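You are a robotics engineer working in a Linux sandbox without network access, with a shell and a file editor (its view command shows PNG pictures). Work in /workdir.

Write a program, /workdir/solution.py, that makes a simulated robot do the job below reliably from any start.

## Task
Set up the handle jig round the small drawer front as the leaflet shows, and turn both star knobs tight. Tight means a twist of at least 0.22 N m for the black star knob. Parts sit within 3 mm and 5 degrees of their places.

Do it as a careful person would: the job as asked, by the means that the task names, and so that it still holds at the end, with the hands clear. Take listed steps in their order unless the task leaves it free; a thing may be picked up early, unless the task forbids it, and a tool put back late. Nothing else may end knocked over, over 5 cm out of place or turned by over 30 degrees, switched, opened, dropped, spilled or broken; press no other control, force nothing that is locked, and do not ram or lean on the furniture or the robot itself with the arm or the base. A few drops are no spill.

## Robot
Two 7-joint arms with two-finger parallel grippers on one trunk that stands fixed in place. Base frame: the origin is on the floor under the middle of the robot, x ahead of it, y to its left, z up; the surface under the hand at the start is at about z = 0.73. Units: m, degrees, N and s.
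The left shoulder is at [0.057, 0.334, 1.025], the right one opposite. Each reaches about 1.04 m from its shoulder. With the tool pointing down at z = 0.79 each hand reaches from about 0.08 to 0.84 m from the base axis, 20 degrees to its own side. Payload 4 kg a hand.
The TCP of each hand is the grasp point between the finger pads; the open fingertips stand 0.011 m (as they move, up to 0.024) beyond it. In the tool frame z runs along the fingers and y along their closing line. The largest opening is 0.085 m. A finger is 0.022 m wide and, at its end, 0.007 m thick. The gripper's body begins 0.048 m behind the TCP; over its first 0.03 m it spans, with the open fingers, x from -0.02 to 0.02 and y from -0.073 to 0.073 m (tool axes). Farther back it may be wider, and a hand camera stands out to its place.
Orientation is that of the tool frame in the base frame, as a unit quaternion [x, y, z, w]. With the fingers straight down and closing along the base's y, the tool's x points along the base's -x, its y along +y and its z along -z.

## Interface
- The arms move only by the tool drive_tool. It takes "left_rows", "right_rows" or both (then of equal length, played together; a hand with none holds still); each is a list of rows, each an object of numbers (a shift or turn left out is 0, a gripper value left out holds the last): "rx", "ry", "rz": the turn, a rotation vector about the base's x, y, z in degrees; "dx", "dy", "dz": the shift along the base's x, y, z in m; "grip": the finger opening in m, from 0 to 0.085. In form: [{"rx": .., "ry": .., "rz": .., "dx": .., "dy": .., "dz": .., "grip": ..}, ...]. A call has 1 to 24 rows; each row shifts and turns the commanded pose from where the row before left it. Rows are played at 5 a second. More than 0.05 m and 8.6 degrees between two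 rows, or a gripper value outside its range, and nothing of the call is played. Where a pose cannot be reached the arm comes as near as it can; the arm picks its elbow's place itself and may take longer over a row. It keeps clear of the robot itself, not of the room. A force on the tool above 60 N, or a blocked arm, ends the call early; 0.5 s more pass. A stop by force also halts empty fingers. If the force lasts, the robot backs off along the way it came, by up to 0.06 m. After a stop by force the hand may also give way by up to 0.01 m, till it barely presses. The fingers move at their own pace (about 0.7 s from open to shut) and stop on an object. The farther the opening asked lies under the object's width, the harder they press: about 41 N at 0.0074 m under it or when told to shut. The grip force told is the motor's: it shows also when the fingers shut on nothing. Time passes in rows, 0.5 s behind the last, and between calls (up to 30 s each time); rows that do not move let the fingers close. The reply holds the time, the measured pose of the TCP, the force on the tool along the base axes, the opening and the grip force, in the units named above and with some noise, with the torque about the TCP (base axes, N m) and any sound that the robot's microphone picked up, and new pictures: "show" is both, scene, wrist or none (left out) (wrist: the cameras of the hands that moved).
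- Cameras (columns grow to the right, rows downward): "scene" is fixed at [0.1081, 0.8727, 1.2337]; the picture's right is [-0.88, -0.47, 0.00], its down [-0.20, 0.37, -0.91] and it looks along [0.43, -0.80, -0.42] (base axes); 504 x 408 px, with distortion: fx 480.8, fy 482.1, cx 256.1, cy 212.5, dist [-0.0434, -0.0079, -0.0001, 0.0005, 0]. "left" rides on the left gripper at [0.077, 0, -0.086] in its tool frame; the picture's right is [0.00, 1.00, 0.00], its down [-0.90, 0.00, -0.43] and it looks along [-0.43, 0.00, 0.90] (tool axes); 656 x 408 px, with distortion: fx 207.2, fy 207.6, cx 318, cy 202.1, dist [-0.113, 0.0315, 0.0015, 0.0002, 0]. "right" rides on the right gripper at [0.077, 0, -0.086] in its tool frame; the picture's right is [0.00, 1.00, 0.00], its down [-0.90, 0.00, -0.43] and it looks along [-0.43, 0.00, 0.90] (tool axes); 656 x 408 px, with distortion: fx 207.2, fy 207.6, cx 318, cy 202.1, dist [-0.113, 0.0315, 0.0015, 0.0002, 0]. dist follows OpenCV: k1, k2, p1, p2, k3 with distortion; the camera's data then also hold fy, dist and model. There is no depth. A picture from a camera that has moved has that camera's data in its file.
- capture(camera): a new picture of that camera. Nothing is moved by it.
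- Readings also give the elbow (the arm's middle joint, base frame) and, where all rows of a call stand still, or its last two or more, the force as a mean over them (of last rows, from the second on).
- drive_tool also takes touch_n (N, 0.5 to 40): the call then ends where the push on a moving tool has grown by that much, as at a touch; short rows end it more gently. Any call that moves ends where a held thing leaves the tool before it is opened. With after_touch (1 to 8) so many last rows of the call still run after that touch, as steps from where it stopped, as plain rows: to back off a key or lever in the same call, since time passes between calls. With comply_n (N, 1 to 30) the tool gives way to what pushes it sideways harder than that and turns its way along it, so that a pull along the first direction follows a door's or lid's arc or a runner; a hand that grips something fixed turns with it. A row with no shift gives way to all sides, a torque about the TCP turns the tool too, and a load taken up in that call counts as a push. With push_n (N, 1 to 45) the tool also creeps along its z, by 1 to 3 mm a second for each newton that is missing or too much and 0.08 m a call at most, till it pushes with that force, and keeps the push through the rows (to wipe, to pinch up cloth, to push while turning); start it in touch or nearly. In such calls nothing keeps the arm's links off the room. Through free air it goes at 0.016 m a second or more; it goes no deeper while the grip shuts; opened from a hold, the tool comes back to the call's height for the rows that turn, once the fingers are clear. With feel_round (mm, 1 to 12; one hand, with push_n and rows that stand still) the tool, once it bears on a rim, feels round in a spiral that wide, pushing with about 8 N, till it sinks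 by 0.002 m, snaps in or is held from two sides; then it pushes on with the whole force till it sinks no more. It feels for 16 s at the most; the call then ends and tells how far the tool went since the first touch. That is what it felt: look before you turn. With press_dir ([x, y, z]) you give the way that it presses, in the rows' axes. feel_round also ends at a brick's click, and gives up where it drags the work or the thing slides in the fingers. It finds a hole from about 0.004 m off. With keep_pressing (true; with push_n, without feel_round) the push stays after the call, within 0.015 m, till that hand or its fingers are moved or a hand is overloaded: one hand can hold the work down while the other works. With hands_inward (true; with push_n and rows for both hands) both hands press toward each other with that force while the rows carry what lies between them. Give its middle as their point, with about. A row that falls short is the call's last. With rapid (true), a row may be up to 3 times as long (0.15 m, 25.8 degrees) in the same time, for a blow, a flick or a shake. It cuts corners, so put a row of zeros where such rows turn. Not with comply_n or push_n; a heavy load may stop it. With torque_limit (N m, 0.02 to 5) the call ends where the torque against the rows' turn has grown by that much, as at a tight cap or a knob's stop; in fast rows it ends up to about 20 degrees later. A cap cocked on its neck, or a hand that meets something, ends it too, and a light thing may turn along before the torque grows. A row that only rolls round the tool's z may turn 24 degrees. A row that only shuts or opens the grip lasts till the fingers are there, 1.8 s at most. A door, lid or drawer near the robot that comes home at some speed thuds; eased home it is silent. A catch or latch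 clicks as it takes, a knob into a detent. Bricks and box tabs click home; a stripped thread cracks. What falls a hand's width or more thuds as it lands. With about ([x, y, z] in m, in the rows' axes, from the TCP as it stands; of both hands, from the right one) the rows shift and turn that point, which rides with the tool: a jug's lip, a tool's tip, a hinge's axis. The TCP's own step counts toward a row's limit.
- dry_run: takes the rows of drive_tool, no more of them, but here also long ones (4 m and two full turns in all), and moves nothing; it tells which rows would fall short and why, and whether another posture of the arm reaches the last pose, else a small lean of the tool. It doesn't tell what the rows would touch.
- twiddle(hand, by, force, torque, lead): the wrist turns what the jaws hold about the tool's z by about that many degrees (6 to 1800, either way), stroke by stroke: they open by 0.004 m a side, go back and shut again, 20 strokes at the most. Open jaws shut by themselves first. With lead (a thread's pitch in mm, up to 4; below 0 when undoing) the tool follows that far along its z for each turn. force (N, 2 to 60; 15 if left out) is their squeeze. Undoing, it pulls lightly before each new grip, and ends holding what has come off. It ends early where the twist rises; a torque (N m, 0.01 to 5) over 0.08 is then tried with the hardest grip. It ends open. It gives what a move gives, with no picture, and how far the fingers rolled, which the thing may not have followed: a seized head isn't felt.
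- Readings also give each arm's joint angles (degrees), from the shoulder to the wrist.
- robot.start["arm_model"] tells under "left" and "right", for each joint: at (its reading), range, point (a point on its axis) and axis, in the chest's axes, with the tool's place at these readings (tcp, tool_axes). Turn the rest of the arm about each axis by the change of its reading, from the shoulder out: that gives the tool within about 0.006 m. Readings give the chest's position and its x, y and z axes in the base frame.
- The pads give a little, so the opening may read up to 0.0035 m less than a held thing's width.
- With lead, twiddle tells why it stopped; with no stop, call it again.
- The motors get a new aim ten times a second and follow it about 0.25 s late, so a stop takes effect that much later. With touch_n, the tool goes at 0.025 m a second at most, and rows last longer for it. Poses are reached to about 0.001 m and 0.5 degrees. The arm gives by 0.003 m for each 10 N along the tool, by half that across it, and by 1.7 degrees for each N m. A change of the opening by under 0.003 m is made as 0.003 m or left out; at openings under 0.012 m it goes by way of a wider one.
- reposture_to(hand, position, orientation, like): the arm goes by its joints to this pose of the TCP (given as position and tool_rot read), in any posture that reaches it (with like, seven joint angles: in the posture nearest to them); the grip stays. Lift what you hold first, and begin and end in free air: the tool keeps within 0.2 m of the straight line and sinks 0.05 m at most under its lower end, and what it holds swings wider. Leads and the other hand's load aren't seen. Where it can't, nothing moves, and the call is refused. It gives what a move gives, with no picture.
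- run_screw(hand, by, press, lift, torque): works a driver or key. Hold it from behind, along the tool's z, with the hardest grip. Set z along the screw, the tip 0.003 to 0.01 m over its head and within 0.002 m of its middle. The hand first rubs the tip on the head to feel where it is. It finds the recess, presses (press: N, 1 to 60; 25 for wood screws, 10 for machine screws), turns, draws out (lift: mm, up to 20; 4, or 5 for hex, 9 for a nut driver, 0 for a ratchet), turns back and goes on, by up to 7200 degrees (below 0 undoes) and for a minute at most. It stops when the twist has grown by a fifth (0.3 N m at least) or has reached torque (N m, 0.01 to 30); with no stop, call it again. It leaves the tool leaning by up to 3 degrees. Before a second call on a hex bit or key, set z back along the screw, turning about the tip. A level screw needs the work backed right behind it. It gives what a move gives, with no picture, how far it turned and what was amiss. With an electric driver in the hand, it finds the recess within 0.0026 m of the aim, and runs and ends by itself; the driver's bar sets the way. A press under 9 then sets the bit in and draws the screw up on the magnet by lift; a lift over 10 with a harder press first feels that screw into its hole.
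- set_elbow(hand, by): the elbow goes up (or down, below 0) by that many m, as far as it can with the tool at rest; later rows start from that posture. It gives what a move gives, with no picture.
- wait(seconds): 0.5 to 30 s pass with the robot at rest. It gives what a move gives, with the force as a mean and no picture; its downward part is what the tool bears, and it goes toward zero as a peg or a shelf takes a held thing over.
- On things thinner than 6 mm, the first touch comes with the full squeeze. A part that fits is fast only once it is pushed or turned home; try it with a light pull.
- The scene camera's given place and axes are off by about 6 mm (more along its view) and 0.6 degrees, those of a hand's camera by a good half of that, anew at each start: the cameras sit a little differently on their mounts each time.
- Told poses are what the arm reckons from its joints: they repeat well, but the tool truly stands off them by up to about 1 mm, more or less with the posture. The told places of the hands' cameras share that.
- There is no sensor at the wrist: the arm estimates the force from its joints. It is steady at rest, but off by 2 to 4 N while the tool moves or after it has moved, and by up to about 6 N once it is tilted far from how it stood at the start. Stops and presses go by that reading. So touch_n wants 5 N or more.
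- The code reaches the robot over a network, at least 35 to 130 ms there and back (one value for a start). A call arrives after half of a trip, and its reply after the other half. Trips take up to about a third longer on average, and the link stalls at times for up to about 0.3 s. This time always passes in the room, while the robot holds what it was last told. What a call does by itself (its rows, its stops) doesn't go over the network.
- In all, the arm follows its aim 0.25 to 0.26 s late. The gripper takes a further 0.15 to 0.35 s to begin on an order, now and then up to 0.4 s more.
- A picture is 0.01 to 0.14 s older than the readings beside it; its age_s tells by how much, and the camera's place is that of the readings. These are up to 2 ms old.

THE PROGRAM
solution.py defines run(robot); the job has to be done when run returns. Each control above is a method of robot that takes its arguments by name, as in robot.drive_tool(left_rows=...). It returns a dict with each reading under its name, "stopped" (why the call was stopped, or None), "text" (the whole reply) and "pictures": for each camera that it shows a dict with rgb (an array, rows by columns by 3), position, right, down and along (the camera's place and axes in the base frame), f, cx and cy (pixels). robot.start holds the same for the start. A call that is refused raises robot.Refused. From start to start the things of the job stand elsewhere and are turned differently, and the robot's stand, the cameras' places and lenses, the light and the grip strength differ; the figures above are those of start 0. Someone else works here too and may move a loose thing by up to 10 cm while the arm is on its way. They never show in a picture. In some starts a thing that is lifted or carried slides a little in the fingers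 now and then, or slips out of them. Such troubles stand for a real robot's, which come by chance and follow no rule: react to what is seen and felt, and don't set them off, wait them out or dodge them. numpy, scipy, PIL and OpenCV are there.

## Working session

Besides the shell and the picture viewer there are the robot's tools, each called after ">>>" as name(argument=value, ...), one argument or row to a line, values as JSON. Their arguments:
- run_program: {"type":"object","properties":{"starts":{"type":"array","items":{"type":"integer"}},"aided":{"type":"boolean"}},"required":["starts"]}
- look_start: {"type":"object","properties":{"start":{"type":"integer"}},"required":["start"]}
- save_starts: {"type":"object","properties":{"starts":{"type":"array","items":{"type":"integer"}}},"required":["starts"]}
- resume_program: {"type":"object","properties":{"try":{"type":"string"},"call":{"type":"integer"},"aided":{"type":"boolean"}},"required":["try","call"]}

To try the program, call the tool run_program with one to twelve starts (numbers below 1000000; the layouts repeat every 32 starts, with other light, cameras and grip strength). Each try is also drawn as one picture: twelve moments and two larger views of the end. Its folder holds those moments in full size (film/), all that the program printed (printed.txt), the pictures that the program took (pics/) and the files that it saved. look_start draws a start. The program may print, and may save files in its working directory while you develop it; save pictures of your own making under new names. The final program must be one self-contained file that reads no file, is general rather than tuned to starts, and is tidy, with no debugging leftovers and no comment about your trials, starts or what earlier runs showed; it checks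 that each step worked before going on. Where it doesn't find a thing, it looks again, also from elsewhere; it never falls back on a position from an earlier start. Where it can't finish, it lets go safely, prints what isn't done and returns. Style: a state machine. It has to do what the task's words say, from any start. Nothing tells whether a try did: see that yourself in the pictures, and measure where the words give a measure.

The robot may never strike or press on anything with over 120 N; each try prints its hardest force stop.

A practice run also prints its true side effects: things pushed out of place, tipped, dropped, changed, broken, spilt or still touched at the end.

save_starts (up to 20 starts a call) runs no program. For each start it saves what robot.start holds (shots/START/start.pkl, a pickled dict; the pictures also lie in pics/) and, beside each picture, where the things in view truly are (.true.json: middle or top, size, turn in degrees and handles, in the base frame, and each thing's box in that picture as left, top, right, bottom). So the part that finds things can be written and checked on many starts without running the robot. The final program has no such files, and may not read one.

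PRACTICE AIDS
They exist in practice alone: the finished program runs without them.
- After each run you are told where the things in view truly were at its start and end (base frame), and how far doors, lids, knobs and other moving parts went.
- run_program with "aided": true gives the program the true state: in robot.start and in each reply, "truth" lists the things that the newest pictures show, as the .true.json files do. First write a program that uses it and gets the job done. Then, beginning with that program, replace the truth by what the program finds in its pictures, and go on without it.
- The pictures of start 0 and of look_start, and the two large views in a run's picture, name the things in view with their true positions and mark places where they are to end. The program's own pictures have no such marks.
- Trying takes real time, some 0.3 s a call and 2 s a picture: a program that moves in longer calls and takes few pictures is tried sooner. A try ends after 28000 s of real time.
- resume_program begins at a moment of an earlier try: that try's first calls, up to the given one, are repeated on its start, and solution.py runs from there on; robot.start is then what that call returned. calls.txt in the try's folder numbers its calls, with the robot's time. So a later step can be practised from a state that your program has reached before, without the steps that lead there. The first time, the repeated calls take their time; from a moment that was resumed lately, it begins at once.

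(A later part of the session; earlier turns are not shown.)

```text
truly, at the end (base frame, m): brass dog middle [0.621, 0.19, 0.747], turned 75.0 degrees; brass dog middle [0.325, 0.116, 0.747], turned 58.0 degrees; brass dog middle [0.835, 0.275, 0.747], turned -165.0 degrees; silver drill bush middle [0.516, 0.19, 0.741], turned 61.0 degrees; silver drill bush middle [0.487, 0.131, 0.74], turned -89.0 degrees; black drill bush middle [0.688, 0.209, 0.741], turned -73.0 degrees; small drawer front middle [0.421, -0.145, 0.739], turned -63.0 degrees; dowelled fence middle [0.679, -0.264, 0.746], turned 90.0 degrees; red guide bar middle [0.73, 0.011, 0.746], turned -91.0 degrees; spacer block middle [0.817, -0.356, 0.739], turned -3.0 degrees; thick washer middle [0.735, 0.305, 0.766], turned -90.0 degrees; spacer block middle [0.73, -0.344, 0.739], turned -172.0 degrees; thick washer middle [0.735, 0.245, 0.766], turned -90.0 degrees; black star knob middle [0.731, -0.176, 0.74], turned -152.0 degrees; black star knob middle [0.759, -0.255, 0.74], turned 112.0 degrees; brass knob middle [0.51, 0.435, 0.753], turned 90.0 degrees
.] 0.003471310991541937 3.099705190729067 ow: [0.3958, -0.3489, 1.277]
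right joints allow a turn about the tool's z of: [280.0, -120.0]
chest position: [-0.0001, -0.0001, 1.0248]
chest axes: [[1.0, 0.0, 0.0], [0.0, 1.0, 0.0], [0.0, 0.0, 1.0]]
BAD ('close', 'black star knob', (np.float64(0.731), np.float64(-0.176), np.float64(0.74))) right [ 0.74  -0.186  0.865] [-90.   0.   0.] 0.0030298514815086043 0.6008145944024323 ow: [0.444, -0.2891, 1.1919]
right joints allow a turn about the tool's z of: [260.0, -110.0]
chest position: [-0.0001, -0.0001, 1.0248]
chest axes: [[1.0, 0.0, 0.0], [0.0, 1.0, 0.0], [0.0, 0.0, 1.0]]
BAD ('close', 'black star knob', (np.float64(0.759), np.float64(-0.255), np.float64(0.74))) right [ 0.74  -0.265  0.865] [-90.   0.   0.] 0.0033615472627943352 0.9910782460163267 bow: [0.437, -0.3398, 1.212]
right joints allow a turn about the tool's z of: [270.0, -100.0]
chest position: [-0.0001, -0.0001, 1.0248]
chest axes: [[1.0, 0.0, 0.0], [0.0, 1.0, 0.0], [0.0, 0.0, 1.0]]
BAD ('close', 'black star knob', (np.float64(0.759), np.float64(-0.255), np.float64(0.74))) right [ 0.74  -0.355  0.865] [-90.   0.   0.] 0.0033970575502925617 1.0770408144583485 bow: [0.4301, -0.391, 1.216]
right joints allow a turn about the tool's z of: [280.0, -100.0]
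chest position: [-0.0001, -0.0001, 1.0248]
chest axes: [[1.0, 0.0, 0.0], [0.0, 1.0, 0.0], [0.0, 0.0, 1.0]]
BAD ('close', 'brass knob', (np.float64(0.51), np.float64(0.435), np.float64(0.753))) right [0.444 0.255 0.865] [-90.   0.   0.] 0.01458568717210836 0.43970757826186835 ow: [0.307, -0.0369, 1.1988]
right joints allow a turn about the tool's z of: [210.0, -150.0]
chest position: [-0.0001, -0.0001, 1.0248]
chest axes: [[1.0, 0.0, 0.0], [0.0, 1.0, 0.0], [0.0, 0.0, 1.0]]
BAD ('close', 'brass knob', (np.float64(0.51), np.float64(0.435), np.float64(0.753))) right [0.503 0.218 0.865] [-90.   0.   0.] 0.01401272590386181 0.27723860579791004 ow: [0.3341, -0.0558, 1.189]
right joints allow a turn about the tool's z of: [220.0, -140.0]
chest position: [-0.0001, -0.0001, 1.0248]
chest axes: [[1.0, 0.0, 0.0], [0.0, 1.0, 0.0], [0.0, 0.0, 1.0]]
BAD ('close', 'brass knob', (np.float64(0.51), np.float64(0.435), np.float64(0.753))) right [0.508 0.217 0.865] [-90.   0.   0.] 0.014444187976296863 0.21267979599290573 ow: [0.3372, -0.0548, 1.184]
right joints allow a turn about the tool's z of: [220.0, -140.0]
chest position: [-0.0001, -0.0001, 1.0248]
chest axes: [[1.0, 0.0, 0.0], [0.0, 1.0, 0.0], [0.0, 0.0, 1.0]]
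91 17

start 5: the program ran to its end; ended at 241 s after 184 calls; force stops 0; side effects: none; picture: runs/011_start5/film.png
truly, at the start (base frame, m): brass dog middle [0.67, 0.418, 0.74], turned -172.0 degrees; brass dog middle [0.412, 0.049, 0.747], turned -111.0 degrees; brass dog middle [0.68, 0.151, 0.747], turned -3.0 degrees; brass dog middle [0.507, -0.023, 0.747], turned 155.0 degrees; silver drill bush middle [0.483, 0.248, 0.741], turned 112.0 degrees; silver drill bush middle [0.487, 0.434, 0.741], turned -123.0 degrees; black drill bush middle [0.452, 0.382, 0.741], turned 53.0 degrees; small drawer front middle [0.434, -0.188, 0.739], turned -32.0 degrees; dowelled fence middle [0.651, -0.307, 0.746], turned 95.0 degrees; red guide bar middle [0.725, 0.06, 0.746], turned -90.0 degrees; spacer block middle [0.535, -0.352, 0.739], turned 30.0 degrees; thick washer middle [0.735, 0.355, 0.766], turned -90.0 degrees; spacer block middle [0.716, -0.375, 0.739], turned -96.0 degrees; thick washer middle [0.735, 0.295, 0.766], turned -90.0 degrees; black star knob middle [0.661, -0.117, 0.74], turned 96.0 degrees; black star knob middle [0.717, -0.296, 0.74], turned 29.0 degrees
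truly, at the end (base frame, m): brass dog middle [0.67, 0.418, 0.74], turned -172.0 degrees; brass dog middle [0.412, 0.049, 0.747], turned -111.0 degrees; brass dog middle [0.68, 0.151, 0.747], turned -3.0 degrees; silver drill bush middle [0.483, 0.248, 0.741], turned 112.0 degrees; silver drill bush middle [0.487, 0.434, 0.741], turned -123.0 degrees; black drill bush middle [0.452, 0.382, 0.741], turned 53.0 degrees; small drawer front middle [0.434, -0.188, 0.739], turned -32.0 degrees; dowelled fence middle [0.651, -0.307, 0.746], turned 95.0 degrees; red guide bar middle [0.725, 0.06, 0.746], turned -90.0 degrees; spacer block middle [0.535, -0.352, 0.739], turned 30.0 degrees; thick washer middle [0.735, 0.355, 0.766], turned -90.0 degrees; spacer block middle [0.716, -0.375, 0.739], turned -96.0 degrees; thick washer middle [0.735, 0.295, 0.766], turned -90.0 degrees; black star knob middle [0.661, -0.117, 0.74], turned 96.0 degrees; black star knob middle [0.717, -0.296, 0.74], turned 29.0 degrees; brass knob middle [0.51, 0.485, 0.753], turned 90.0 degrees
5] [90.  0.  0.] 0.01750371389162878 1.0626916360779874 t_elbow: [0.0871, -0.351, 1.444]
left joints allow a turn about the tool's z of: [100.0, -270.0]
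chest position: [-0.0, -0.0001, 1.0246]
chest axes: [[1.0, 0.0, 0.0], [0.0, 1.0, 0.0], [0.0, 0.0, 1.0]]
BAD ('close', 'thick washer', (np.float64(0.735), np.float64(0.355), np.float64(0.766))) left [0.74  0.455 0.865] [90.  0.  0.] 0.01739942527786481 0.7209308919966073 ht_elbow: [0.0871, -0.351, 1.444]
left joints allow a turn about the tool's z of: [90.0, -270.0]
chest position: [-0.0, -0.0001, 1.0246]
chest axes: [[1.0, 0.0, 0.0], [0.0, 1.0, 0.0], [0.0, 0.0, 1.0]]
BAD ('close', 'thick washer', (np.float64(0.735), np.float64(0.295), np.float64(0.766))) left [0.675 0.355 0.865] [90.  0.  0.] 0.01694461566398003 3.1865432589650173 t_elbow: [0.0871, -0.351, 1.444]
left joints allow a turn about the tool's z of: [110.0, -280.0]
chest position: [-0.0, -0.0001, 1.0246]
chest axes: [[1.0, 0.0, 0.0], [0.0, 1.0, 0.0], [0.0, 0.0, 1.0]]
BAD ('close', 'thick washer', (np.float64(0.735), np.float64(0.295), np.float64(0.766))) left [0.74  0.305 0.865] [90.  0.  0.] 0.017197674261364513 1.0770408144583485 t_elbow: [0.0871, -0.351, 1.444]
left joints allow a turn about the tool's z of: [100.0, -260.0]
chest position: [-0.0, -0.0001, 1.0246]
chest axes: [[1.0, 0.0, 0.0], [0.0, 1.0, 0.0], [0.0, 0.0, 1.0]]
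BAD ('close', 'thick washer', (np.float64(0.735), np.float64(0.295), np.float64(0.766))) left [0.74  0.395 0.865] [90.  0.  0.] 0.016753507095530806 0.9910782460163267 t_elbow: [0.0871, -0.351, 1.444]
left joints allow a turn about the tool's z of: [100.0, -270.0]
chest position: [-0.0, -0.0001, 1.0246]
chest axes: [[1.0, 0.0, 0.0], [0.0, 1.0, 0.0], [0.0, 0.0, 1.0]]
BAD ('close', 'small drawer front', (np.float64(0.434), np.float64(-0.188), np.float64(0.739))) right [ 0.464 -0.198  0.865] [-90.   0.   0.] 0.0030512292604784968 1.9633049461150889 lbow: [0.2751, -0.3301, 1.3862]
right joints allow a turn about the tool's z of: [310.0, -160.0]
chest position: [-0.0, -0.0001, 1.0246]
chest axes: [[1.0, 0.0, 0.0], [0.0, 1.0, 0.0], [0.0, 0.0, 1.0]]
BAD ('close', 'black star knob', (np.float64(0.717), np.float64(-0.296), np.float64(0.74))) right [ 0.74  -0.306  0.865] [-90.   0.   0.] 0.0030083217912982084 1.078213055647744 t_elbow: [0.433, -0.358, 1.218]
right joints allow a turn about the tool's z of: [270.0, -100.0]
chest position: [-0.0, -0.0001, 1.0246]
chest axes: [[1.0, 0.0, 0.0], [0.0, 1.0, 0.0], [0.0, 0.0, 1.0]]
88 16

start 11: the program ran to its end; ended at 250 s after 184 calls; force stops 0; side effects: none; picture: runs/011_start11/film.png
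truly, at the start (base frame, m): brass dog middle [0.411, 0.121, 0.747], turned 52.0 degrees; brass dog middle [0.477, 0.057, 0.747], turned -151.0 degrees; brass dog middle [0.312, 0.264, 0.747], turned 29.0 degrees; brass dog middle [0.728, 0.416, 0.747], turned 125.0 degrees; silver drill bush middle [0.476, 0.146, 0.741], turned 32.0 degrees; silver drill bush middle [0.492, 0.101, 0.741], turned -153.0 degrees; black drill bush middle [0.45, 0.212, 0.741], turned 151.0 degrees; small drawer front middle [0.448, -0.16, 0.739], turned 165.0 degrees; dowelled fence middle [0.859, -0.206, 0.746], turned -110.0 degrees; red guide bar middle [0.725, 0.06, 0.746], turned -90.0 degrees; spacer block middle [0.61, -0.114, 0.739], turned -69.0 degrees; thick washer middle [0.735, 0.355, 0.766], turned -90.0 degrees; spacer block middle [0.525, -0.368, 0.739], turned 176.0 degrees; thick washer middle [0.735, 0.295, 0.766], turned -90.0 degrees; black star knob middle [0.704, -0.17, 0.74], turned 156.0 degrees; black star knob middle [0.74, -0.262, 0.74], turned 122.0 degrees
truly, at the end (base frame, m): brass dog middle [0.411, 0.121, 0.747], turned 52.0 degrees; brass dog middle [0.477, 0.057, 0.747], turned -151.0 degrees; brass dog middle [0.312, 0.264, 0.747], turned 29.0 degrees; brass dog middle [0.728, 0.416, 0.747], turned 125.0 degrees; silver drill bush middle [0.476, 0.146, 0.741], turned 32.0 degrees; silver drill bush middle [0.492, 0.101, 0.741], turned -153.0 degrees; black drill bush middle [0.45, 0.212, 0.741], turned 151.0 degrees; small drawer front middle [0.448, -0.16, 0.739], turned 165.0 degrees; dowelled fence middle [0.859, -0.206, 0.746], turned -110.0 degrees; red guide bar middle [0.725, 0.06, 0.746], turned -90.0 degrees; spacer block middle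 [0.61, -0.114, 0.739], turned -69.0 degrees; thick washer middle [0.735, 0.355, 0.766], turned -90.0 degrees; spacer block middle [0.525, -0.368, 0.739], turned 176.0 degrees; thick washer middle [0.735, 0.295, 0.766], turned -90.0 degrees; black star knob middle [0.704, -0.17, 0.74], turned 156.0 degrees; black star knob middle [0.74, -0.262, 0.74], turned 122.0 degrees
6))) left [0.74  0.16  0.865] [90.  0.  0.] 0.01706135985201654 0.4102009217323066 _elbow: [0.087, -0.351, 1.4441]
left joints allow a turn about the tool's z of: [110.0, -240.0]
chest position: [0.0001, 0.0002, 1.0249]
chest axes: [[1.0, 0.0, 0.0], [0.0, 1.0, 0.0], [0.0, 0.0, 1.0]]
BAD ('close', 'thick washer', (np.float64(0.735), np.float64(0.355), np.float64(0.766))) left [0.675 0.415 0.865] [90.  0.  0.] 0.01689348987036129 3.0135867537790926 _elbow: [0.087, -0.351, 1.4441]
left joints allow a turn about the tool's z of: [110.0, -290.0]
chest position: [0.0001, 0.0002, 1.0249]
chest axes: [[1.0, 0.0, 0.0], [0.0, 1.0, 0.0], [0.0, 0.0, 1.0]]
BAD ('close', 'thick washer', (np.float64(0.735), np.float64(0.355), np.float64(0.766))) left [0.74  0.365 0.865] [90.  0.  0.] 0.017313000895281015 1.0626916360779874 elbow: [0.0871, -0.351, 1.4443]
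left joints allow a turn about the tool's z of: [100.0, -270.0]
chest position: [0.0001, 0.0002, 1.0249]
chest axes: [[1.0, 0.0, 0.0], [0.0, 1.0, 0.0], [0.0, 0.0, 1.0]]
BAD ('close', 'thick washer', (np.float64(0.735), np.float64(0.355), np.float64(0.766))) left [0.74  0.455 0.865] [90.  0.  0.] 0.01717352613763401 0.7209308919966073 _elbow: [0.0871, -0.351, 1.4443]
left joints allow a turn about the tool's z of: [90.0, -270.0]
chest position: [0.0001, 0.0002, 1.0249]
chest axes: [[1.0, 0.0, 0.0], [0.0, 1.0, 0.0], [0.0, 0.0, 1.0]]
BAD ('close', 'thick washer', (np.float64(0.735), np.float64(0.295), np.float64(0.766))) left [0.675 0.355 0.865] [90.  0.  0.] 0.016644518617250467 3.1865432589650173 elbow: [0.0871, -0.351, 1.4443]
left joints allow a turn about the tool's z of: [110.0, -280.0]
chest position: [0.0001, 0.0002, 1.0249]
chest axes: [[1.0, 0.0, 0.0], [0.0, 1.0, 0.0], [0.0, 0.0, 1.0]]
BAD ('close', 'thick washer', (np.float64(0.735), np.float64(0.295), np.float64(0.766))) left [0.74  0.305 0.865] [90.  0.  0.] 0.01690147922520392 1.0770408144583485 elbow: [0.0869, -0.3508, 1.444]
left joints allow a turn about the tool's z of: [100.0, -260.0]
chest position: [0.0001, 0.0002, 1.0249]
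chest axes: [[1.0, 0.0, 0.0], [0.0, 1.0, 0.0], [0.0, 0.0, 1.0]]
BAD ('close', 'thick washer', (np.float64(0.735), np.float64(0.295), np.float64(0.766))) left [0.74  0.395 0.865] [90.  0.  0.] 0.01698175491520238 0.9910782460163267 elbow: [0.0869, -0.3508, 1.444]
left joints allow a turn about the tool's z of: [100.0, -270.0]
chest position: [0.0001, 0.0002, 1.0249]
chest axes: [[1.0, 0.0, 0.0], [0.0, 1.0, 0.0], [0.0, 0.0, 1.0]]
88 16

start 12: the program ran to its end; ended at 255 s after 184 calls; force stops 0; side effects: none; picture: runs/011_start12/film.png
truly, at the start (base frame, m): brass dog middle [0.495, 0.328, 0.747], turned 54.0 degrees; brass dog middle [0.47, 0.039, 0.747], turned -84.0 degrees; brass dog middle [0.442, 0.195, 0.747], turned 80.0 degrees; brass dog middle [0.73, 0.334, 0.747], turned -13.0 degrees; silver drill bush middle [0.507, 0.107, 0.741], turned 79.0 degrees; silver drill bush middle [0.453, -0.037, 0.741], turned 24.0 degrees; black drill bush middle [0.697, 0.157, 0.741], turned -106.0 degrees; small drawer front middle [0.357, -0.191, 0.739], turned -52.0 degrees; dowelled fence middle [0.802, -0.385, 0.746], turned 84.0 degrees; red guide bar middle [0.725, -0.04, 0.746], turned -90.0 degrees; spacer block middle [0.483, -0.227, 0.739], turned 132.0 degrees; thick washer middle [0.735, 0.255, 0.766], turned -90.0 degrees; spacer block middle [0.645, -0.383, 0.739], turned 139.0 degrees; thick washer middle [0.735, 0.195, 0.766], turned -90.0 degrees; black star knob middle [0.7, -0.276, 0.74], turned 68.0 degrees; black star knob middle [0.722, -0.353, 0.74], turned 115.0 degrees
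truly, at the end (base frame, m): brass dog middle [0.495, 0.328, 0.747], turned 54.0 degrees; brass dog middle [0.47, 0.039, 0.747], turned -84.0 degrees; brass dog middle [0.442, 0.195, 0.747], turned 80.0 degrees; brass dog middle [0.73, 0.334, 0.747], turned -13.0 degrees; silver drill bush middle [0.507, 0.107, 0.741], turned 79.0 degrees; black drill bush middle [0.697, 0.157, 0.741], turned -106.0 degrees; small drawer front middle [0.357, -0.191, 0.739], turned -52.0 degrees; dowelled fence middle [0.802, -0.385, 0.746], turned 84.0 degrees; red guide bar middle [0.725, -0.04, 0.746], turned -90.0 degrees; spacer block middle [0.483, -0.227, 0.739], turned 132.0 degrees; thick washer middle [0.735, 0.255, 0.766], turned -90.0 degrees; spacer block middle [0.645, -0.383, 0.739], turned 139.0 degrees; thick washer middle [0.735, 0.195, 0.766], turned -90.0 degrees; black star knob middle [0.7, -0.276, 0.74], turned 68.0 degrees; black star knob middle [0.722, -0.353, 0.74], turned 115.0 degrees; brass knob middle [0.51, 0.385, 0.753], turned 90.0 degrees
58158401 2.890394016516313 elbow: [0.3687, -0.493, 1.26]
right joints allow a turn about the tool's z of: [290.0, -100.0]
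chest position: [-0.0002, 0.0002, 1.0247]
chest axes: [[1.0, 0.0, 0.0], [0.0, 1.0, 0.0], [0.0, 0.0, 1.0]]
BAD ('close', 'black star knob', (np.float64(0.7), np.float64(-0.276), np.float64(0.74))) right [ 0.64  -0.336  0.865] [-90.   0.   0.] 0.011719214990774853 3.1059421476572404 _elbow: [0.372, -0.427, 1.29]
right joints allow a turn about the tool's z of: [290.0, -120.0]
chest position: [-0.0002, 0.0002, 1.0247]
chest axes: [[1.0, 0.0, 0.0], [0.0, 1.0, 0.0], [0.0, 0.0, 1.0]]
BAD ('close', 'black star knob', (np.float64(0.7), np.float64(-0.276), np.float64(0.74))) right [ 0.73  -0.286  0.865] [-90.   0.   0.] 0.012255610959882816 1.3704884482900526 ow: [0.4359, -0.3629, 1.2099]
right joints allow a turn about the tool's z of: [260.0, -110.0]
chest position: [-0.0002, 0.0002, 1.0247]
chest axes: [[1.0, 0.0, 0.0], [0.0, 1.0, 0.0], [0.0, 0.0, 1.0]]
BAD ('close', 'black star knob', (np.float64(0.7), np.float64(-0.276), np.float64(0.74))) right [ 0.72  -0.376  0.865] [-90.   0.   0.] 0.012388300932734946 1.6906054432627013 _elbow: [0.42, -0.419, 1.224]
right joints allow a turn about the tool's z of: [270.0, -100.0]
chest position: [-0.0002, 0.0002, 1.0247]
chest axes: [[1.0, 0.0, 0.0], [0.0, 1.0, 0.0], [0.0, 0.0, 1.0]]
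BAD ('close', 'black star knob', (np.float64(0.722), np.float64(-0.353), np.float64(0.74))) right [ 0.662 -0.413  0.865] [-90.   0.   0.] 0.0120755952234249 3.2074953685701524 lbow: [0.375, -0.462, 1.2708]
right joints allow a turn about the tool's z of: [290.0, -110.0]
chest position: [-0.0002, 0.0002, 1.0247]
chest axes: [[1.0, 0.0, 0.0], [0.0, 1.0, 0.0], [0.0, 0.0, 1.0]]
BAD ('close', 'black star knob', (np.float64(0.722), np.float64(-0.353), np.float64(0.74))) right [ 0.74  -0.363  0.865] [-90.   0.   0.] 0.012791403363196722 1.0659433398106526 ht_elbow: [0.4358, -0.4, 1.2]
right joints allow a turn about the tool's z of: [270.0, -100.0]
chest position: [-0.0002, 0.0002, 1.0247]
chest axes: [[1.0, 0.0, 0.0], [0.0, 1.0, 0.0], [0.0, 0.0, 1.0]]
BAD ('close', 'black star knob', (np.float64(0.722), np.float64(-0.353), np.float64(0.74))) right [ 0.74  -0.453  0.865] [-90.   0.   0.] 0.012185647295076249 0.7326202370970185 lbow: [0.431, -0.4429, 1.1881]
right joints allow a turn about the tool's z of: [270.0, -90.0]
chest position: [-0.0002, 0.0002, 1.0247]
chest axes: [[1.0, 0.0, 0.0], [0.0, 1.0, 0.0], [0.0, 0.0, 1.0]]
88 16

start 14: the program ran to its end; ended at 260 s after 184 calls; force stops 0; side effects: none; picture: runs/011_start14/film.png
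truly, at the start (base frame, m): brass dog middle [0.609, 0.419, 0.747], turned -48.0 degrees; brass dog middle [0.745, 0.418, 0.747], turned 174.0 degrees; brass dog middle [0.386, 0.278, 0.747], turned -100.0 degrees; brass dog middle [0.415, 0.194, 0.747], turned -65.0 degrees; silver drill bush middle [0.542, 0.054, 0.741], turned 104.0 degrees; silver drill bush middle [0.847, 0.403, 0.741], turned -139.0 degrees; black drill bush middle [0.515, 0.432, 0.741], turned 102.0 degrees; small drawer front middle [0.584, -0.203, 0.739], turned -89.0 degrees; dowelled fence middle [0.76, -0.34, 0.746], turned 150.0 degrees; red guide bar middle [0.771, 0.084, 0.746], turned 84.0 degrees; spacer block middle [0.482, -0.162, 0.739], turned 21.0 degrees; thick washer middle [0.785, 0.355, 0.766], turned -90.0 degrees; spacer block middle [0.404, -0.149, 0.739], turned 142.0 degrees; thick washer middle [0.785, 0.295, 0.766], turned -90.0 degrees; black star knob middle [0.8, -0.176, 0.74], turned 97.0 degrees; black star knob middle [0.727, -0.217, 0.74], turned 114.0 degrees
truly, at the end (base frame, m): brass dog middle [0.609, 0.419, 0.747], turned -48.0 degrees; brass dog middle [0.745, 0.418, 0.747], turned 174.0 degrees; brass dog middle [0.386, 0.278, 0.747], turned -100.0 degrees; brass dog middle [0.415, 0.194, 0.747], turned -65.0 degrees; silver drill bush middle [0.847, 0.403, 0.741], turned -139.0 degrees; black drill bush middle [0.515, 0.432, 0.741], turned 102.0 degrees; small drawer front middle [0.584, -0.203, 0.739], turned -89.0 degrees; dowelled fence middle [0.76, -0.34, 0.746], turned 150.0 degrees; red guide bar middle [0.771, 0.084, 0.746], turned 84.0 degrees; spacer block middle [0.482, -0.162, 0.739], turned 21.0 degrees; thick washer middle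 [0.785, 0.355, 0.766], turned -90.0 degrees; spacer block middle [0.404, -0.149, 0.739], turned 142.0 degrees; thick washer middle [0.785, 0.295, 0.766], turned -90.0 degrees; black star knob middle [0.8, -0.176, 0.74], turned 97.0 degrees; black star knob middle [0.727, -0.217, 0.74], turned 114.0 degrees; brass knob middle [0.56, 0.485, 0.753], turned 90.0 degrees
eft [0.725 0.121 0.865] [90.  0.  0.] 0.003187015139894032 0.5223687390817466 ht_elbow: [0.0879, -0.345, 1.4438]
left joints allow a turn about the tool's z of: [110.0, -250.0]
chest position: [0.0, 0.0001, 1.0249]
chest axes: [[1.0, 0.0, 0.0], [0.0, 1.0, 0.0], [0.0, 0.0, 1.0]]
BAD ('close', 'thick washer', (np.float64(0.785), np.float64(0.355), np.float64(0.766))) left [0.725 0.415 0.865] [90.  0.  0.] 0.003184336665618072 1.4040942524651343 ght_elbow: [0.0879, -0.345, 1.4438]
left joints allow a turn about the tool's z of: [90.0, -290.0]
chest position: [0.0, 0.0001, 1.0249]
chest axes: [[1.0, 0.0, 0.0], [0.0, 1.0, 0.0], [0.0, 0.0, 1.0]]
BAD ('close', 'thick washer', (np.float64(0.785), np.float64(0.355), np.float64(0.766))) left [0.761 0.356 0.865] [90.  0.  0.] 0.0034707379647101228 0.3805594814107027 ght_elbow: [0.0879, -0.345, 1.4438]
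left joints allow a turn about the tool's z of: [90.0, -270.0]
chest position: [0.0, 0.0001, 1.0249]
chest axes: [[1.0, 0.0, 0.0], [0.0, 1.0, 0.0], [0.0, 0.0, 1.0]]
BAD ('close', 'thick washer', (np.float64(0.785), np.float64(0.355), np.float64(0.766))) left [0.755 0.436 0.865] [90.  0.  0.] 0.0033491623953671346 0.3429656161610469 ght_elbow: [0.0879, -0.345, 1.4438]
left joints allow a turn about the tool's z of: [80.0, -280.0]
chest position: [0.0, 0.0001, 1.0249]
chest axes: [[1.0, 0.0, 0.0], [0.0, 1.0, 0.0], [0.0, 0.0, 1.0]]
BAD ('close', 'thick washer', (np.float64(0.785), np.float64(0.295), np.float64(0.766))) left [0.725 0.355 0.865] [90.  0.  0.] 0.0035972211497209824 1.564803351044734 ht_elbow: [0.0879, -0.345, 1.4438]
left joints allow a turn about the tool's z of: [100.0, -280.0]
chest position: [0.0, 0.0001, 1.0249]
chest axes: [[1.0, 0.0, 0.0], [0.0, 1.0, 0.0], [0.0, 0.0, 1.0]]
BAD ('close', 'thick washer', (np.float64(0.785), np.float64(0.295), np.float64(0.766))) left [0.76  0.301 0.865] [90.  0.  0.] 0.003697780865937481 0.40969893319101247 ght_elbow: [0.0879, -0.345, 1.4438]
left joints allow a turn about the tool's z of: [90.0, -270.0]
chest position: [0.0, 0.0001, 1.0249]
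chest axes: [[1.0, 0.0, 0.0], [0.0, 1.0, 0.0], [0.0, 0.0, 1.0]]
BAD ('close', 'thick washer', (np.float64(0.785), np.float64(0.295), np.float64(0.766))) left [0.762 0.384 0.865] [90.  0.  0.] 0.00340598029150969 0.305279634438301 ght_elbow: [0.0879, -0.345, 1.4438]
left joints allow a turn about the tool's z of: [90.0, -270.0]
chest position: [0.0, 0.0001, 1.0249]
chest axes: [[1.0, 0.0, 0.0], [0.0, 1.0, 0.0], [0.0, 0.0, 1.0]]
88 16

start 18: the program ran to its end; ended at 263 s after 196 calls; force stops 0; side effects: none; picture: runs/011_start18/film.png
truly, at the start (base frame, m): brass dog middle [0.485, 0.108, 0.747], turned 69.0 degrees; brass dog middle [0.507, 0.017, 0.747], turned 106.0 degrees; brass dog middle [0.681, 0.372, 0.747], turned 111.0 degrees; brass dog middle [0.728, 0.381, 0.747], turned 17.0 degrees; silver drill bush middle [0.702, 0.186, 0.741], turned -163.0 degrees; silver drill bush middle [0.537, 0.103, 0.741], turned -23.0 degrees; black drill bush middle [0.874, 0.277, 0.741], turned -143.0 degrees; small drawer front middle [0.484, -0.284, 0.739], turned -8.0 degrees; dowelled fence middle [0.563, -0.414, 0.746], turned -38.0 degrees; red guide bar middle [0.775, 0.01, 0.746], turned -90.0 degrees; spacer block middle [0.713, -0.219, 0.739], turned -56.0 degrees; thick washer middle [0.785, 0.305, 0.766], turned -90.0 degrees; spacer block middle [0.503, -0.173, 0.739], turned 81.0 degrees; thick washer middle [0.785, 0.245, 0.766], turned -90.0 degrees; black star knob middle [0.776, -0.172, 0.74], turned -178.0 degrees; black star knob middle [0.77, -0.355, 0.74], turned 114.0 degrees
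truly, at the end (base frame, m): brass dog middle [0.485, 0.108, 0.747], turned 69.0 degrees; brass dog middle [0.507, 0.017, 0.747], turned 106.0 degrees; brass dog middle [0.681, 0.372, 0.747], turned 111.0 degrees; brass dog middle [0.728, 0.381, 0.747], turned 17.0 degrees; silver drill bush middle [0.702, 0.186, 0.741], turned -163.0 degrees; silver drill bush middle [0.537, 0.103, 0.741], turned -23.0 degrees; black drill bush middle [0.874, 0.277, 0.741], turned -143.0 degrees; small drawer front middle [0.484, -0.284, 0.739], turned -8.0 degrees; dowelled fence middle [0.563, -0.414, 0.746], turned -38.0 degrees; red guide bar middle [0.775, 0.01, 0.746], turned -90.0 degrees; spacer block middle [0.713, -0.219, 0.739], turned -56.0 degrees; thick washer middle [0.785, 0.305, 0.766], turned -90.0 degrees; spacer block middle [0.503, -0.173, 0.739], turned 81.0 degrees; thick washer middle [0.785, 0.245, 0.766], turned -90.0 degrees; black star knob middle [0.776, -0.172, 0.74], turned -178.0 degrees; black star knob middle [0.77, -0.355, 0.74], turned 114.0 degrees
2626097268591454 0.28204225156808205 t_elbow: [0.4489, -0.273, 1.1749]
right joints allow a turn about the tool's z of: [260.0, -100.0]
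chest position: [-0.0002, 0.0, 1.025]
chest axes: [[1.0, 0.0, 0.0], [0.0, 1.0, 0.0], [0.0, 0.0, 1.0]]
BAD ('close', 'black star knob', (np.float64(0.776), np.float64(-0.172), np.float64(0.74))) right [ 0.76  -0.27   0.865] [-90.   0.   0.] 0.0036293408935471785 0.3556658227226654 _elbow: [0.4508, -0.3198, 1.1809]
right joints allow a turn about the tool's z of: [260.0, -100.0]
chest position: [-0.0002, 0.0, 1.025]
chest axes: [[1.0, 0.0, 0.0], [0.0, 1.0, 0.0], [0.0, 0.0, 1.0]]
BAD ('close', 'black star knob', (np.float64(0.77), np.float64(-0.355), np.float64(0.74))) right [ 0.71  -0.415  0.865] [-90.   0.   0.] 0.003112876483254647 1.8878195319301128 ht_elbow: [0.4049, -0.416, 1.2489]
right joints allow a turn about the tool's z of: [290.0, -90.0]
chest position: [-0.0002, 0.0, 1.025]
chest axes: [[1.0, 0.0, 0.0], [0.0, 1.0, 0.0], [0.0, 0.0, 1.0]]
BAD ('close', 'black star knob', (np.float64(0.77), np.float64(-0.355), np.float64(0.74))) right [ 0.761 -0.356  0.865] [-90.   0.   0.] 0.0032712824567874047 0.3805594814107027 ght_elbow: [0.4478, -0.368, 1.183]
right joints allow a turn about the tool's z of: [270.0, -90.0]
chest position: [-0.0002, 0.0, 1.025]
chest axes: [[1.0, 0.0, 0.0], [0.0, 1.0, 0.0], [0.0, 0.0, 1.0]]
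BAD ('close', 'brass knob', (np.float64(0.56), np.float64(0.435), np.float64(0.753))) right [0.531 0.192 0.865] [-90.   0.   0.] 0.0031513072840608472 0.3250518018551289 t_elbow: [0.3378, -0.053, 1.1772]
right joints allow a turn about the tool's z of: [220.0, -140.0]
chest position: [-0.0002, 0.0, 1.025]
chest axes: [[1.0, 0.0, 0.0], [0.0, 1.0, 0.0], [0.0, 0.0, 1.0]]
BAD ('close', 'brass knob', (np.float64(0.56), np.float64(0.435), np.float64(0.753))) right [0.538 0.181 0.865] [-90.   0.   0.] 0.0035330755027983885 0.46223247523581684 ght_elbow: [0.342, -0.062, 1.185]
right joints allow a turn about the tool's z of: [220.0, -140.0]
chest position: [-0.0002, 0.0, 1.025]
chest axes: [[1.0, 0.0, 0.0], [0.0, 1.0, 0.0], [0.0, 0.0, 1.0]]
BAD ('close', 'jig leaflet', (np.float64(0.938), np.float64(0.011), np.float64(0.863))) right [ 0.72  -0.087  0.865] [-90.   0.   0.] 0.003175388477021851 0.34365177645182543 ht_elbow: [0.435, -0.2151, 1.179]
right joints allow a turn about the tool's z of: [250.0, -110.0]
chest position: [-0.0002, 0.0, 1.025]
chest axes: [[1.0, 0.0, 0.0], [0.0, 1.0, 0.0], [0.0, 0.0, 1.0]]
94 19

start 19: the program ran to its end; ended at 244 s after 184 calls; force stops 0; side effects: none; picture: runs/011_start19/film.png
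truly, at the start (base frame, m): brass dog middle [0.408, 0.201, 0.747], turned -97.0 degrees; brass dog middle [0.465, 0.029, 0.747], turned 169.0 degrees; brass dog middle [0.808, 0.293, 0.747], turned -42.0 degrees; brass dog middle [0.445, -0.045, 0.747], turned 169.0 degrees; silver drill bush middle [0.504, 0.22, 0.741], turned 1.0 degrees; silver drill bush middle [0.501, 0.186, 0.741], turned 162.0 degrees; black drill bush middle [0.817, 0.35, 0.741], turned 151.0 degrees; small drawer front middle [0.462, -0.223, 0.739], turned 48.0 degrees; dowelled fence middle [0.603, -0.21, 0.749], turned -90.0 degrees; red guide bar middle [0.731, 0.093, 0.746], turned -89.0 degrees; spacer block middle [0.869, -0.281, 0.739], turned -106.0 degrees; thick washer middle [0.735, 0.355, 0.766], turned -90.0 degrees; spacer block middle [0.651, -0.147, 0.739], turned 90.0 degrees; thick washer middle [0.735, 0.295, 0.766], turned -90.0 degrees; black star knob middle [0.75, -0.172, 0.74], turned -38.0 degrees; black star knob middle [0.759, -0.288, 0.74], turned 114.0 degrees
truly, at the end (base frame, m): brass dog middle [0.408, 0.201, 0.747], turned -97.0 degrees; brass dog middle [0.465, 0.029, 0.747], turned 169.0 degrees; brass dog middle [0.808, 0.293, 0.747], turned -42.0 degrees; brass dog middle [0.445, -0.045, 0.747], turned 169.0 degrees; silver drill bush middle [0.504, 0.22, 0.741], turned 1.0 degrees; silver drill bush middle [0.501, 0.186, 0.741], turned 162.0 degrees; black drill bush middle [0.817, 0.35, 0.741], turned 151.0 degrees; small drawer front middle [0.462, -0.223, 0.739], turned 48.0 degrees; dowelled fence middle [0.603, -0.21, 0.749], turned -90.0 degrees; red guide bar middle [0.731, 0.093, 0.746], turned -89.0 degrees; spacer block middle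 [0.869, -0.281, 0.739], turned -106.0 degrees; thick washer middle [0.735, 0.355, 0.766], turned -90.0 degrees; spacer block middle [0.651, -0.147, 0.739], turned 90.0 degrees; thick washer middle [0.735, 0.295, 0.766], turned -90.0 degrees; black star knob middle [0.75, -0.172, 0.74], turned -38.0 degrees; black star knob middle [0.759, -0.288, 0.74], turned 114.0 degrees
) left [0.74  0.193 0.865] [90.  0.  0.] 0.016383223126112855 0.6469698910830157 t_elbow: [0.0888, -0.352, 1.4441]
left joints allow a turn about the tool's z of: [110.0, -250.0]
chest position: [-0.0001, 0.0, 1.0246]
chest axes: [[1.0, 0.0, 0.0], [0.0, 1.0, 0.0], [0.0, 0.0, 1.0]]
BAD ('close', 'thick washer', (np.float64(0.735), np.float64(0.355), np.float64(0.766))) left [0.675 0.415 0.865] [90.  0.  0.] 0.01690532460498755 3.0135867537790926 t_elbow: [0.0888, -0.352, 1.4441]
left joints allow a turn about the tool's z of: [110.0, -290.0]
chest position: [-0.0001, 0.0, 1.0246]
chest axes: [[1.0, 0.0, 0.0], [0.0, 1.0, 0.0], [0.0, 0.0, 1.0]]
BAD ('close', 'thick washer', (np.float64(0.735), np.float64(0.355), np.float64(0.766))) left [0.74  0.365 0.865] [90.  0.  0.] 0.016541160781517145 1.0626916360779874 t_elbow: [0.089, -0.3519, 1.4439]
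left joints allow a turn about the tool's z of: [100.0, -270.0]
chest position: [-0.0001, 0.0, 1.0246]
chest axes: [[1.0, 0.0, 0.0], [0.0, 1.0, 0.0], [0.0, 0.0, 1.0]]
BAD ('close', 'thick washer', (np.float64(0.735), np.float64(0.355), np.float64(0.766))) left [0.74  0.455 0.865] [90.  0.  0.] 0.01590282993683829 0.7209308919966073 ght_elbow: [0.089, -0.3521, 1.444]
left joints allow a turn about the tool's z of: [90.0, -270.0]
chest position: [-0.0001, 0.0, 1.0246]
chest axes: [[1.0, 0.0, 0.0], [0.0, 1.0, 0.0], [0.0, 0.0, 1.0]]
BAD ('close', 'thick washer', (np.float64(0.735), np.float64(0.295), np.float64(0.766))) left [0.675 0.355 0.865] [90.  0.  0.] 0.016269296235547466 3.1865432589650173 t_elbow: [0.0879, -0.352, 1.4441]
left joints allow a turn about the tool's z of: [110.0, -280.0]
chest position: [-0.0001, 0.0, 1.0246]
chest axes: [[1.0, 0.0, 0.0], [0.0, 1.0, 0.0], [0.0, 0.0, 1.0]]
BAD ('close', 'thick washer', (np.float64(0.735), np.float64(0.295), np.float64(0.766))) left [0.74  0.305 0.865] [90.  0.  0.] 0.016291715686200726 1.0770408144583485 ht_elbow: [0.089, -0.3521, 1.444]
left joints allow a turn about the tool's z of: [100.0, -260.0]
chest position: [-0.0001, 0.0, 1.0246]
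chest axes: [[1.0, 0.0, 0.0], [0.0, 1.0, 0.0], [0.0, 0.0, 1.0]]
BAD ('close', 'thick washer', (np.float64(0.735), np.float64(0.295), np.float64(0.766))) left [0.74  0.395 0.865] [90.  0.  0.] 0.016416455159382046 0.9910782460163267 ht_elbow: [0.089, -0.3521, 1.444]
left joints allow a turn about the tool's z of: [100.0, -270.0]
chest position: [-0.0001, 0.0, 1.0246]
chest axes: [[1.0, 0.0, 0.0], [0.0, 1.0, 0.0], [0.0, 0.0, 1.0]]
88 16

start 20: the program ran to its end; ended at 261 s after 184 calls; force stops 0; side effects: none; picture: runs/011_start20/film.png
truly, at the start (base frame, m): brass dog middle [0.906, 0.306, 0.747], turned 179.0 degrees; brass dog middle [0.397, 0.157, 0.747], turned 134.0 degrees; brass dog middle [0.639, 0.146, 0.74], turned 28.0 degrees; brass dog middle [0.482, 0.161, 0.747], turned 98.0 degrees; silver drill bush middle [0.679, 0.353, 0.74], turned -160.0 degrees; silver drill bush middle [0.571, 0.304, 0.741], turned -122.0 degrees; black drill bush middle [0.572, 0.146, 0.741], turned 60.0 degrees; small drawer front middle [0.454, -0.309, 0.739], turned 43.0 degrees; dowelled fence middle [0.665, -0.432, 0.746], turned 175.0 degrees; red guide bar middle [0.447, -0.066, 0.736], turned -96.0 degrees; spacer block middle [0.737, -0.182, 0.739], turned -64.0 degrees; thick washer middle [0.735, 0.255, 0.766], turned -90.0 degrees; spacer block middle [0.837, -0.325, 0.739], turned -26.0 degrees; thick washer middle [0.735, 0.195, 0.766], turned -90.0 degrees; black star knob middle [0.724, -0.27, 0.74], turned 67.0 degrees; black star knob middle [0.684, -0.34, 0.74], turned 78.0 degrees
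truly, at the end (base frame, m): brass dog middle [0.906, 0.306, 0.747], turned 179.0 degrees; brass dog middle [0.397, 0.157, 0.747], turned 134.0 degrees; brass dog middle [0.639, 0.146, 0.74], turned 28.0 degrees; brass dog middle [0.482, 0.161, 0.747], turned 98.0 degrees; silver drill bush middle [0.679, 0.353, 0.74], turned -160.0 degrees; silver drill bush middle [0.571, 0.304, 0.741], turned -122.0 degrees; black drill bush middle [0.572, 0.146, 0.741], turned 60.0 degrees; small drawer front middle [0.454, -0.309, 0.739], turned 43.0 degrees; dowelled fence middle [0.665, -0.432, 0.746], turned 175.0 degrees; red guide bar middle [0.447, -0.066, 0.736], turned -96.0 degrees; spacer block middle [0.737, -0.182, 0.739], turned -64.0 degrees; thick washer middle [0.735, 0.255, 0.766], turned -90.0 degrees; spacer block middle [0.837, -0.325, 0.739], turned -26.0 degrees; thick washer middle [0.735, 0.195, 0.766], turned -90.0 degrees; black star knob middle [0.724, -0.27, 0.74], turned 67.0 degrees; black star knob middle [0.684, -0.34, 0.74], turned 78.0 degrees
2706546 0.8769522336083118 t_elbow: [0.432, -0.4479, 1.182]
right joints allow a turn about the tool's z of: [270.0, -90.0]
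chest position: [-0.0, -0.0001, 1.0248]
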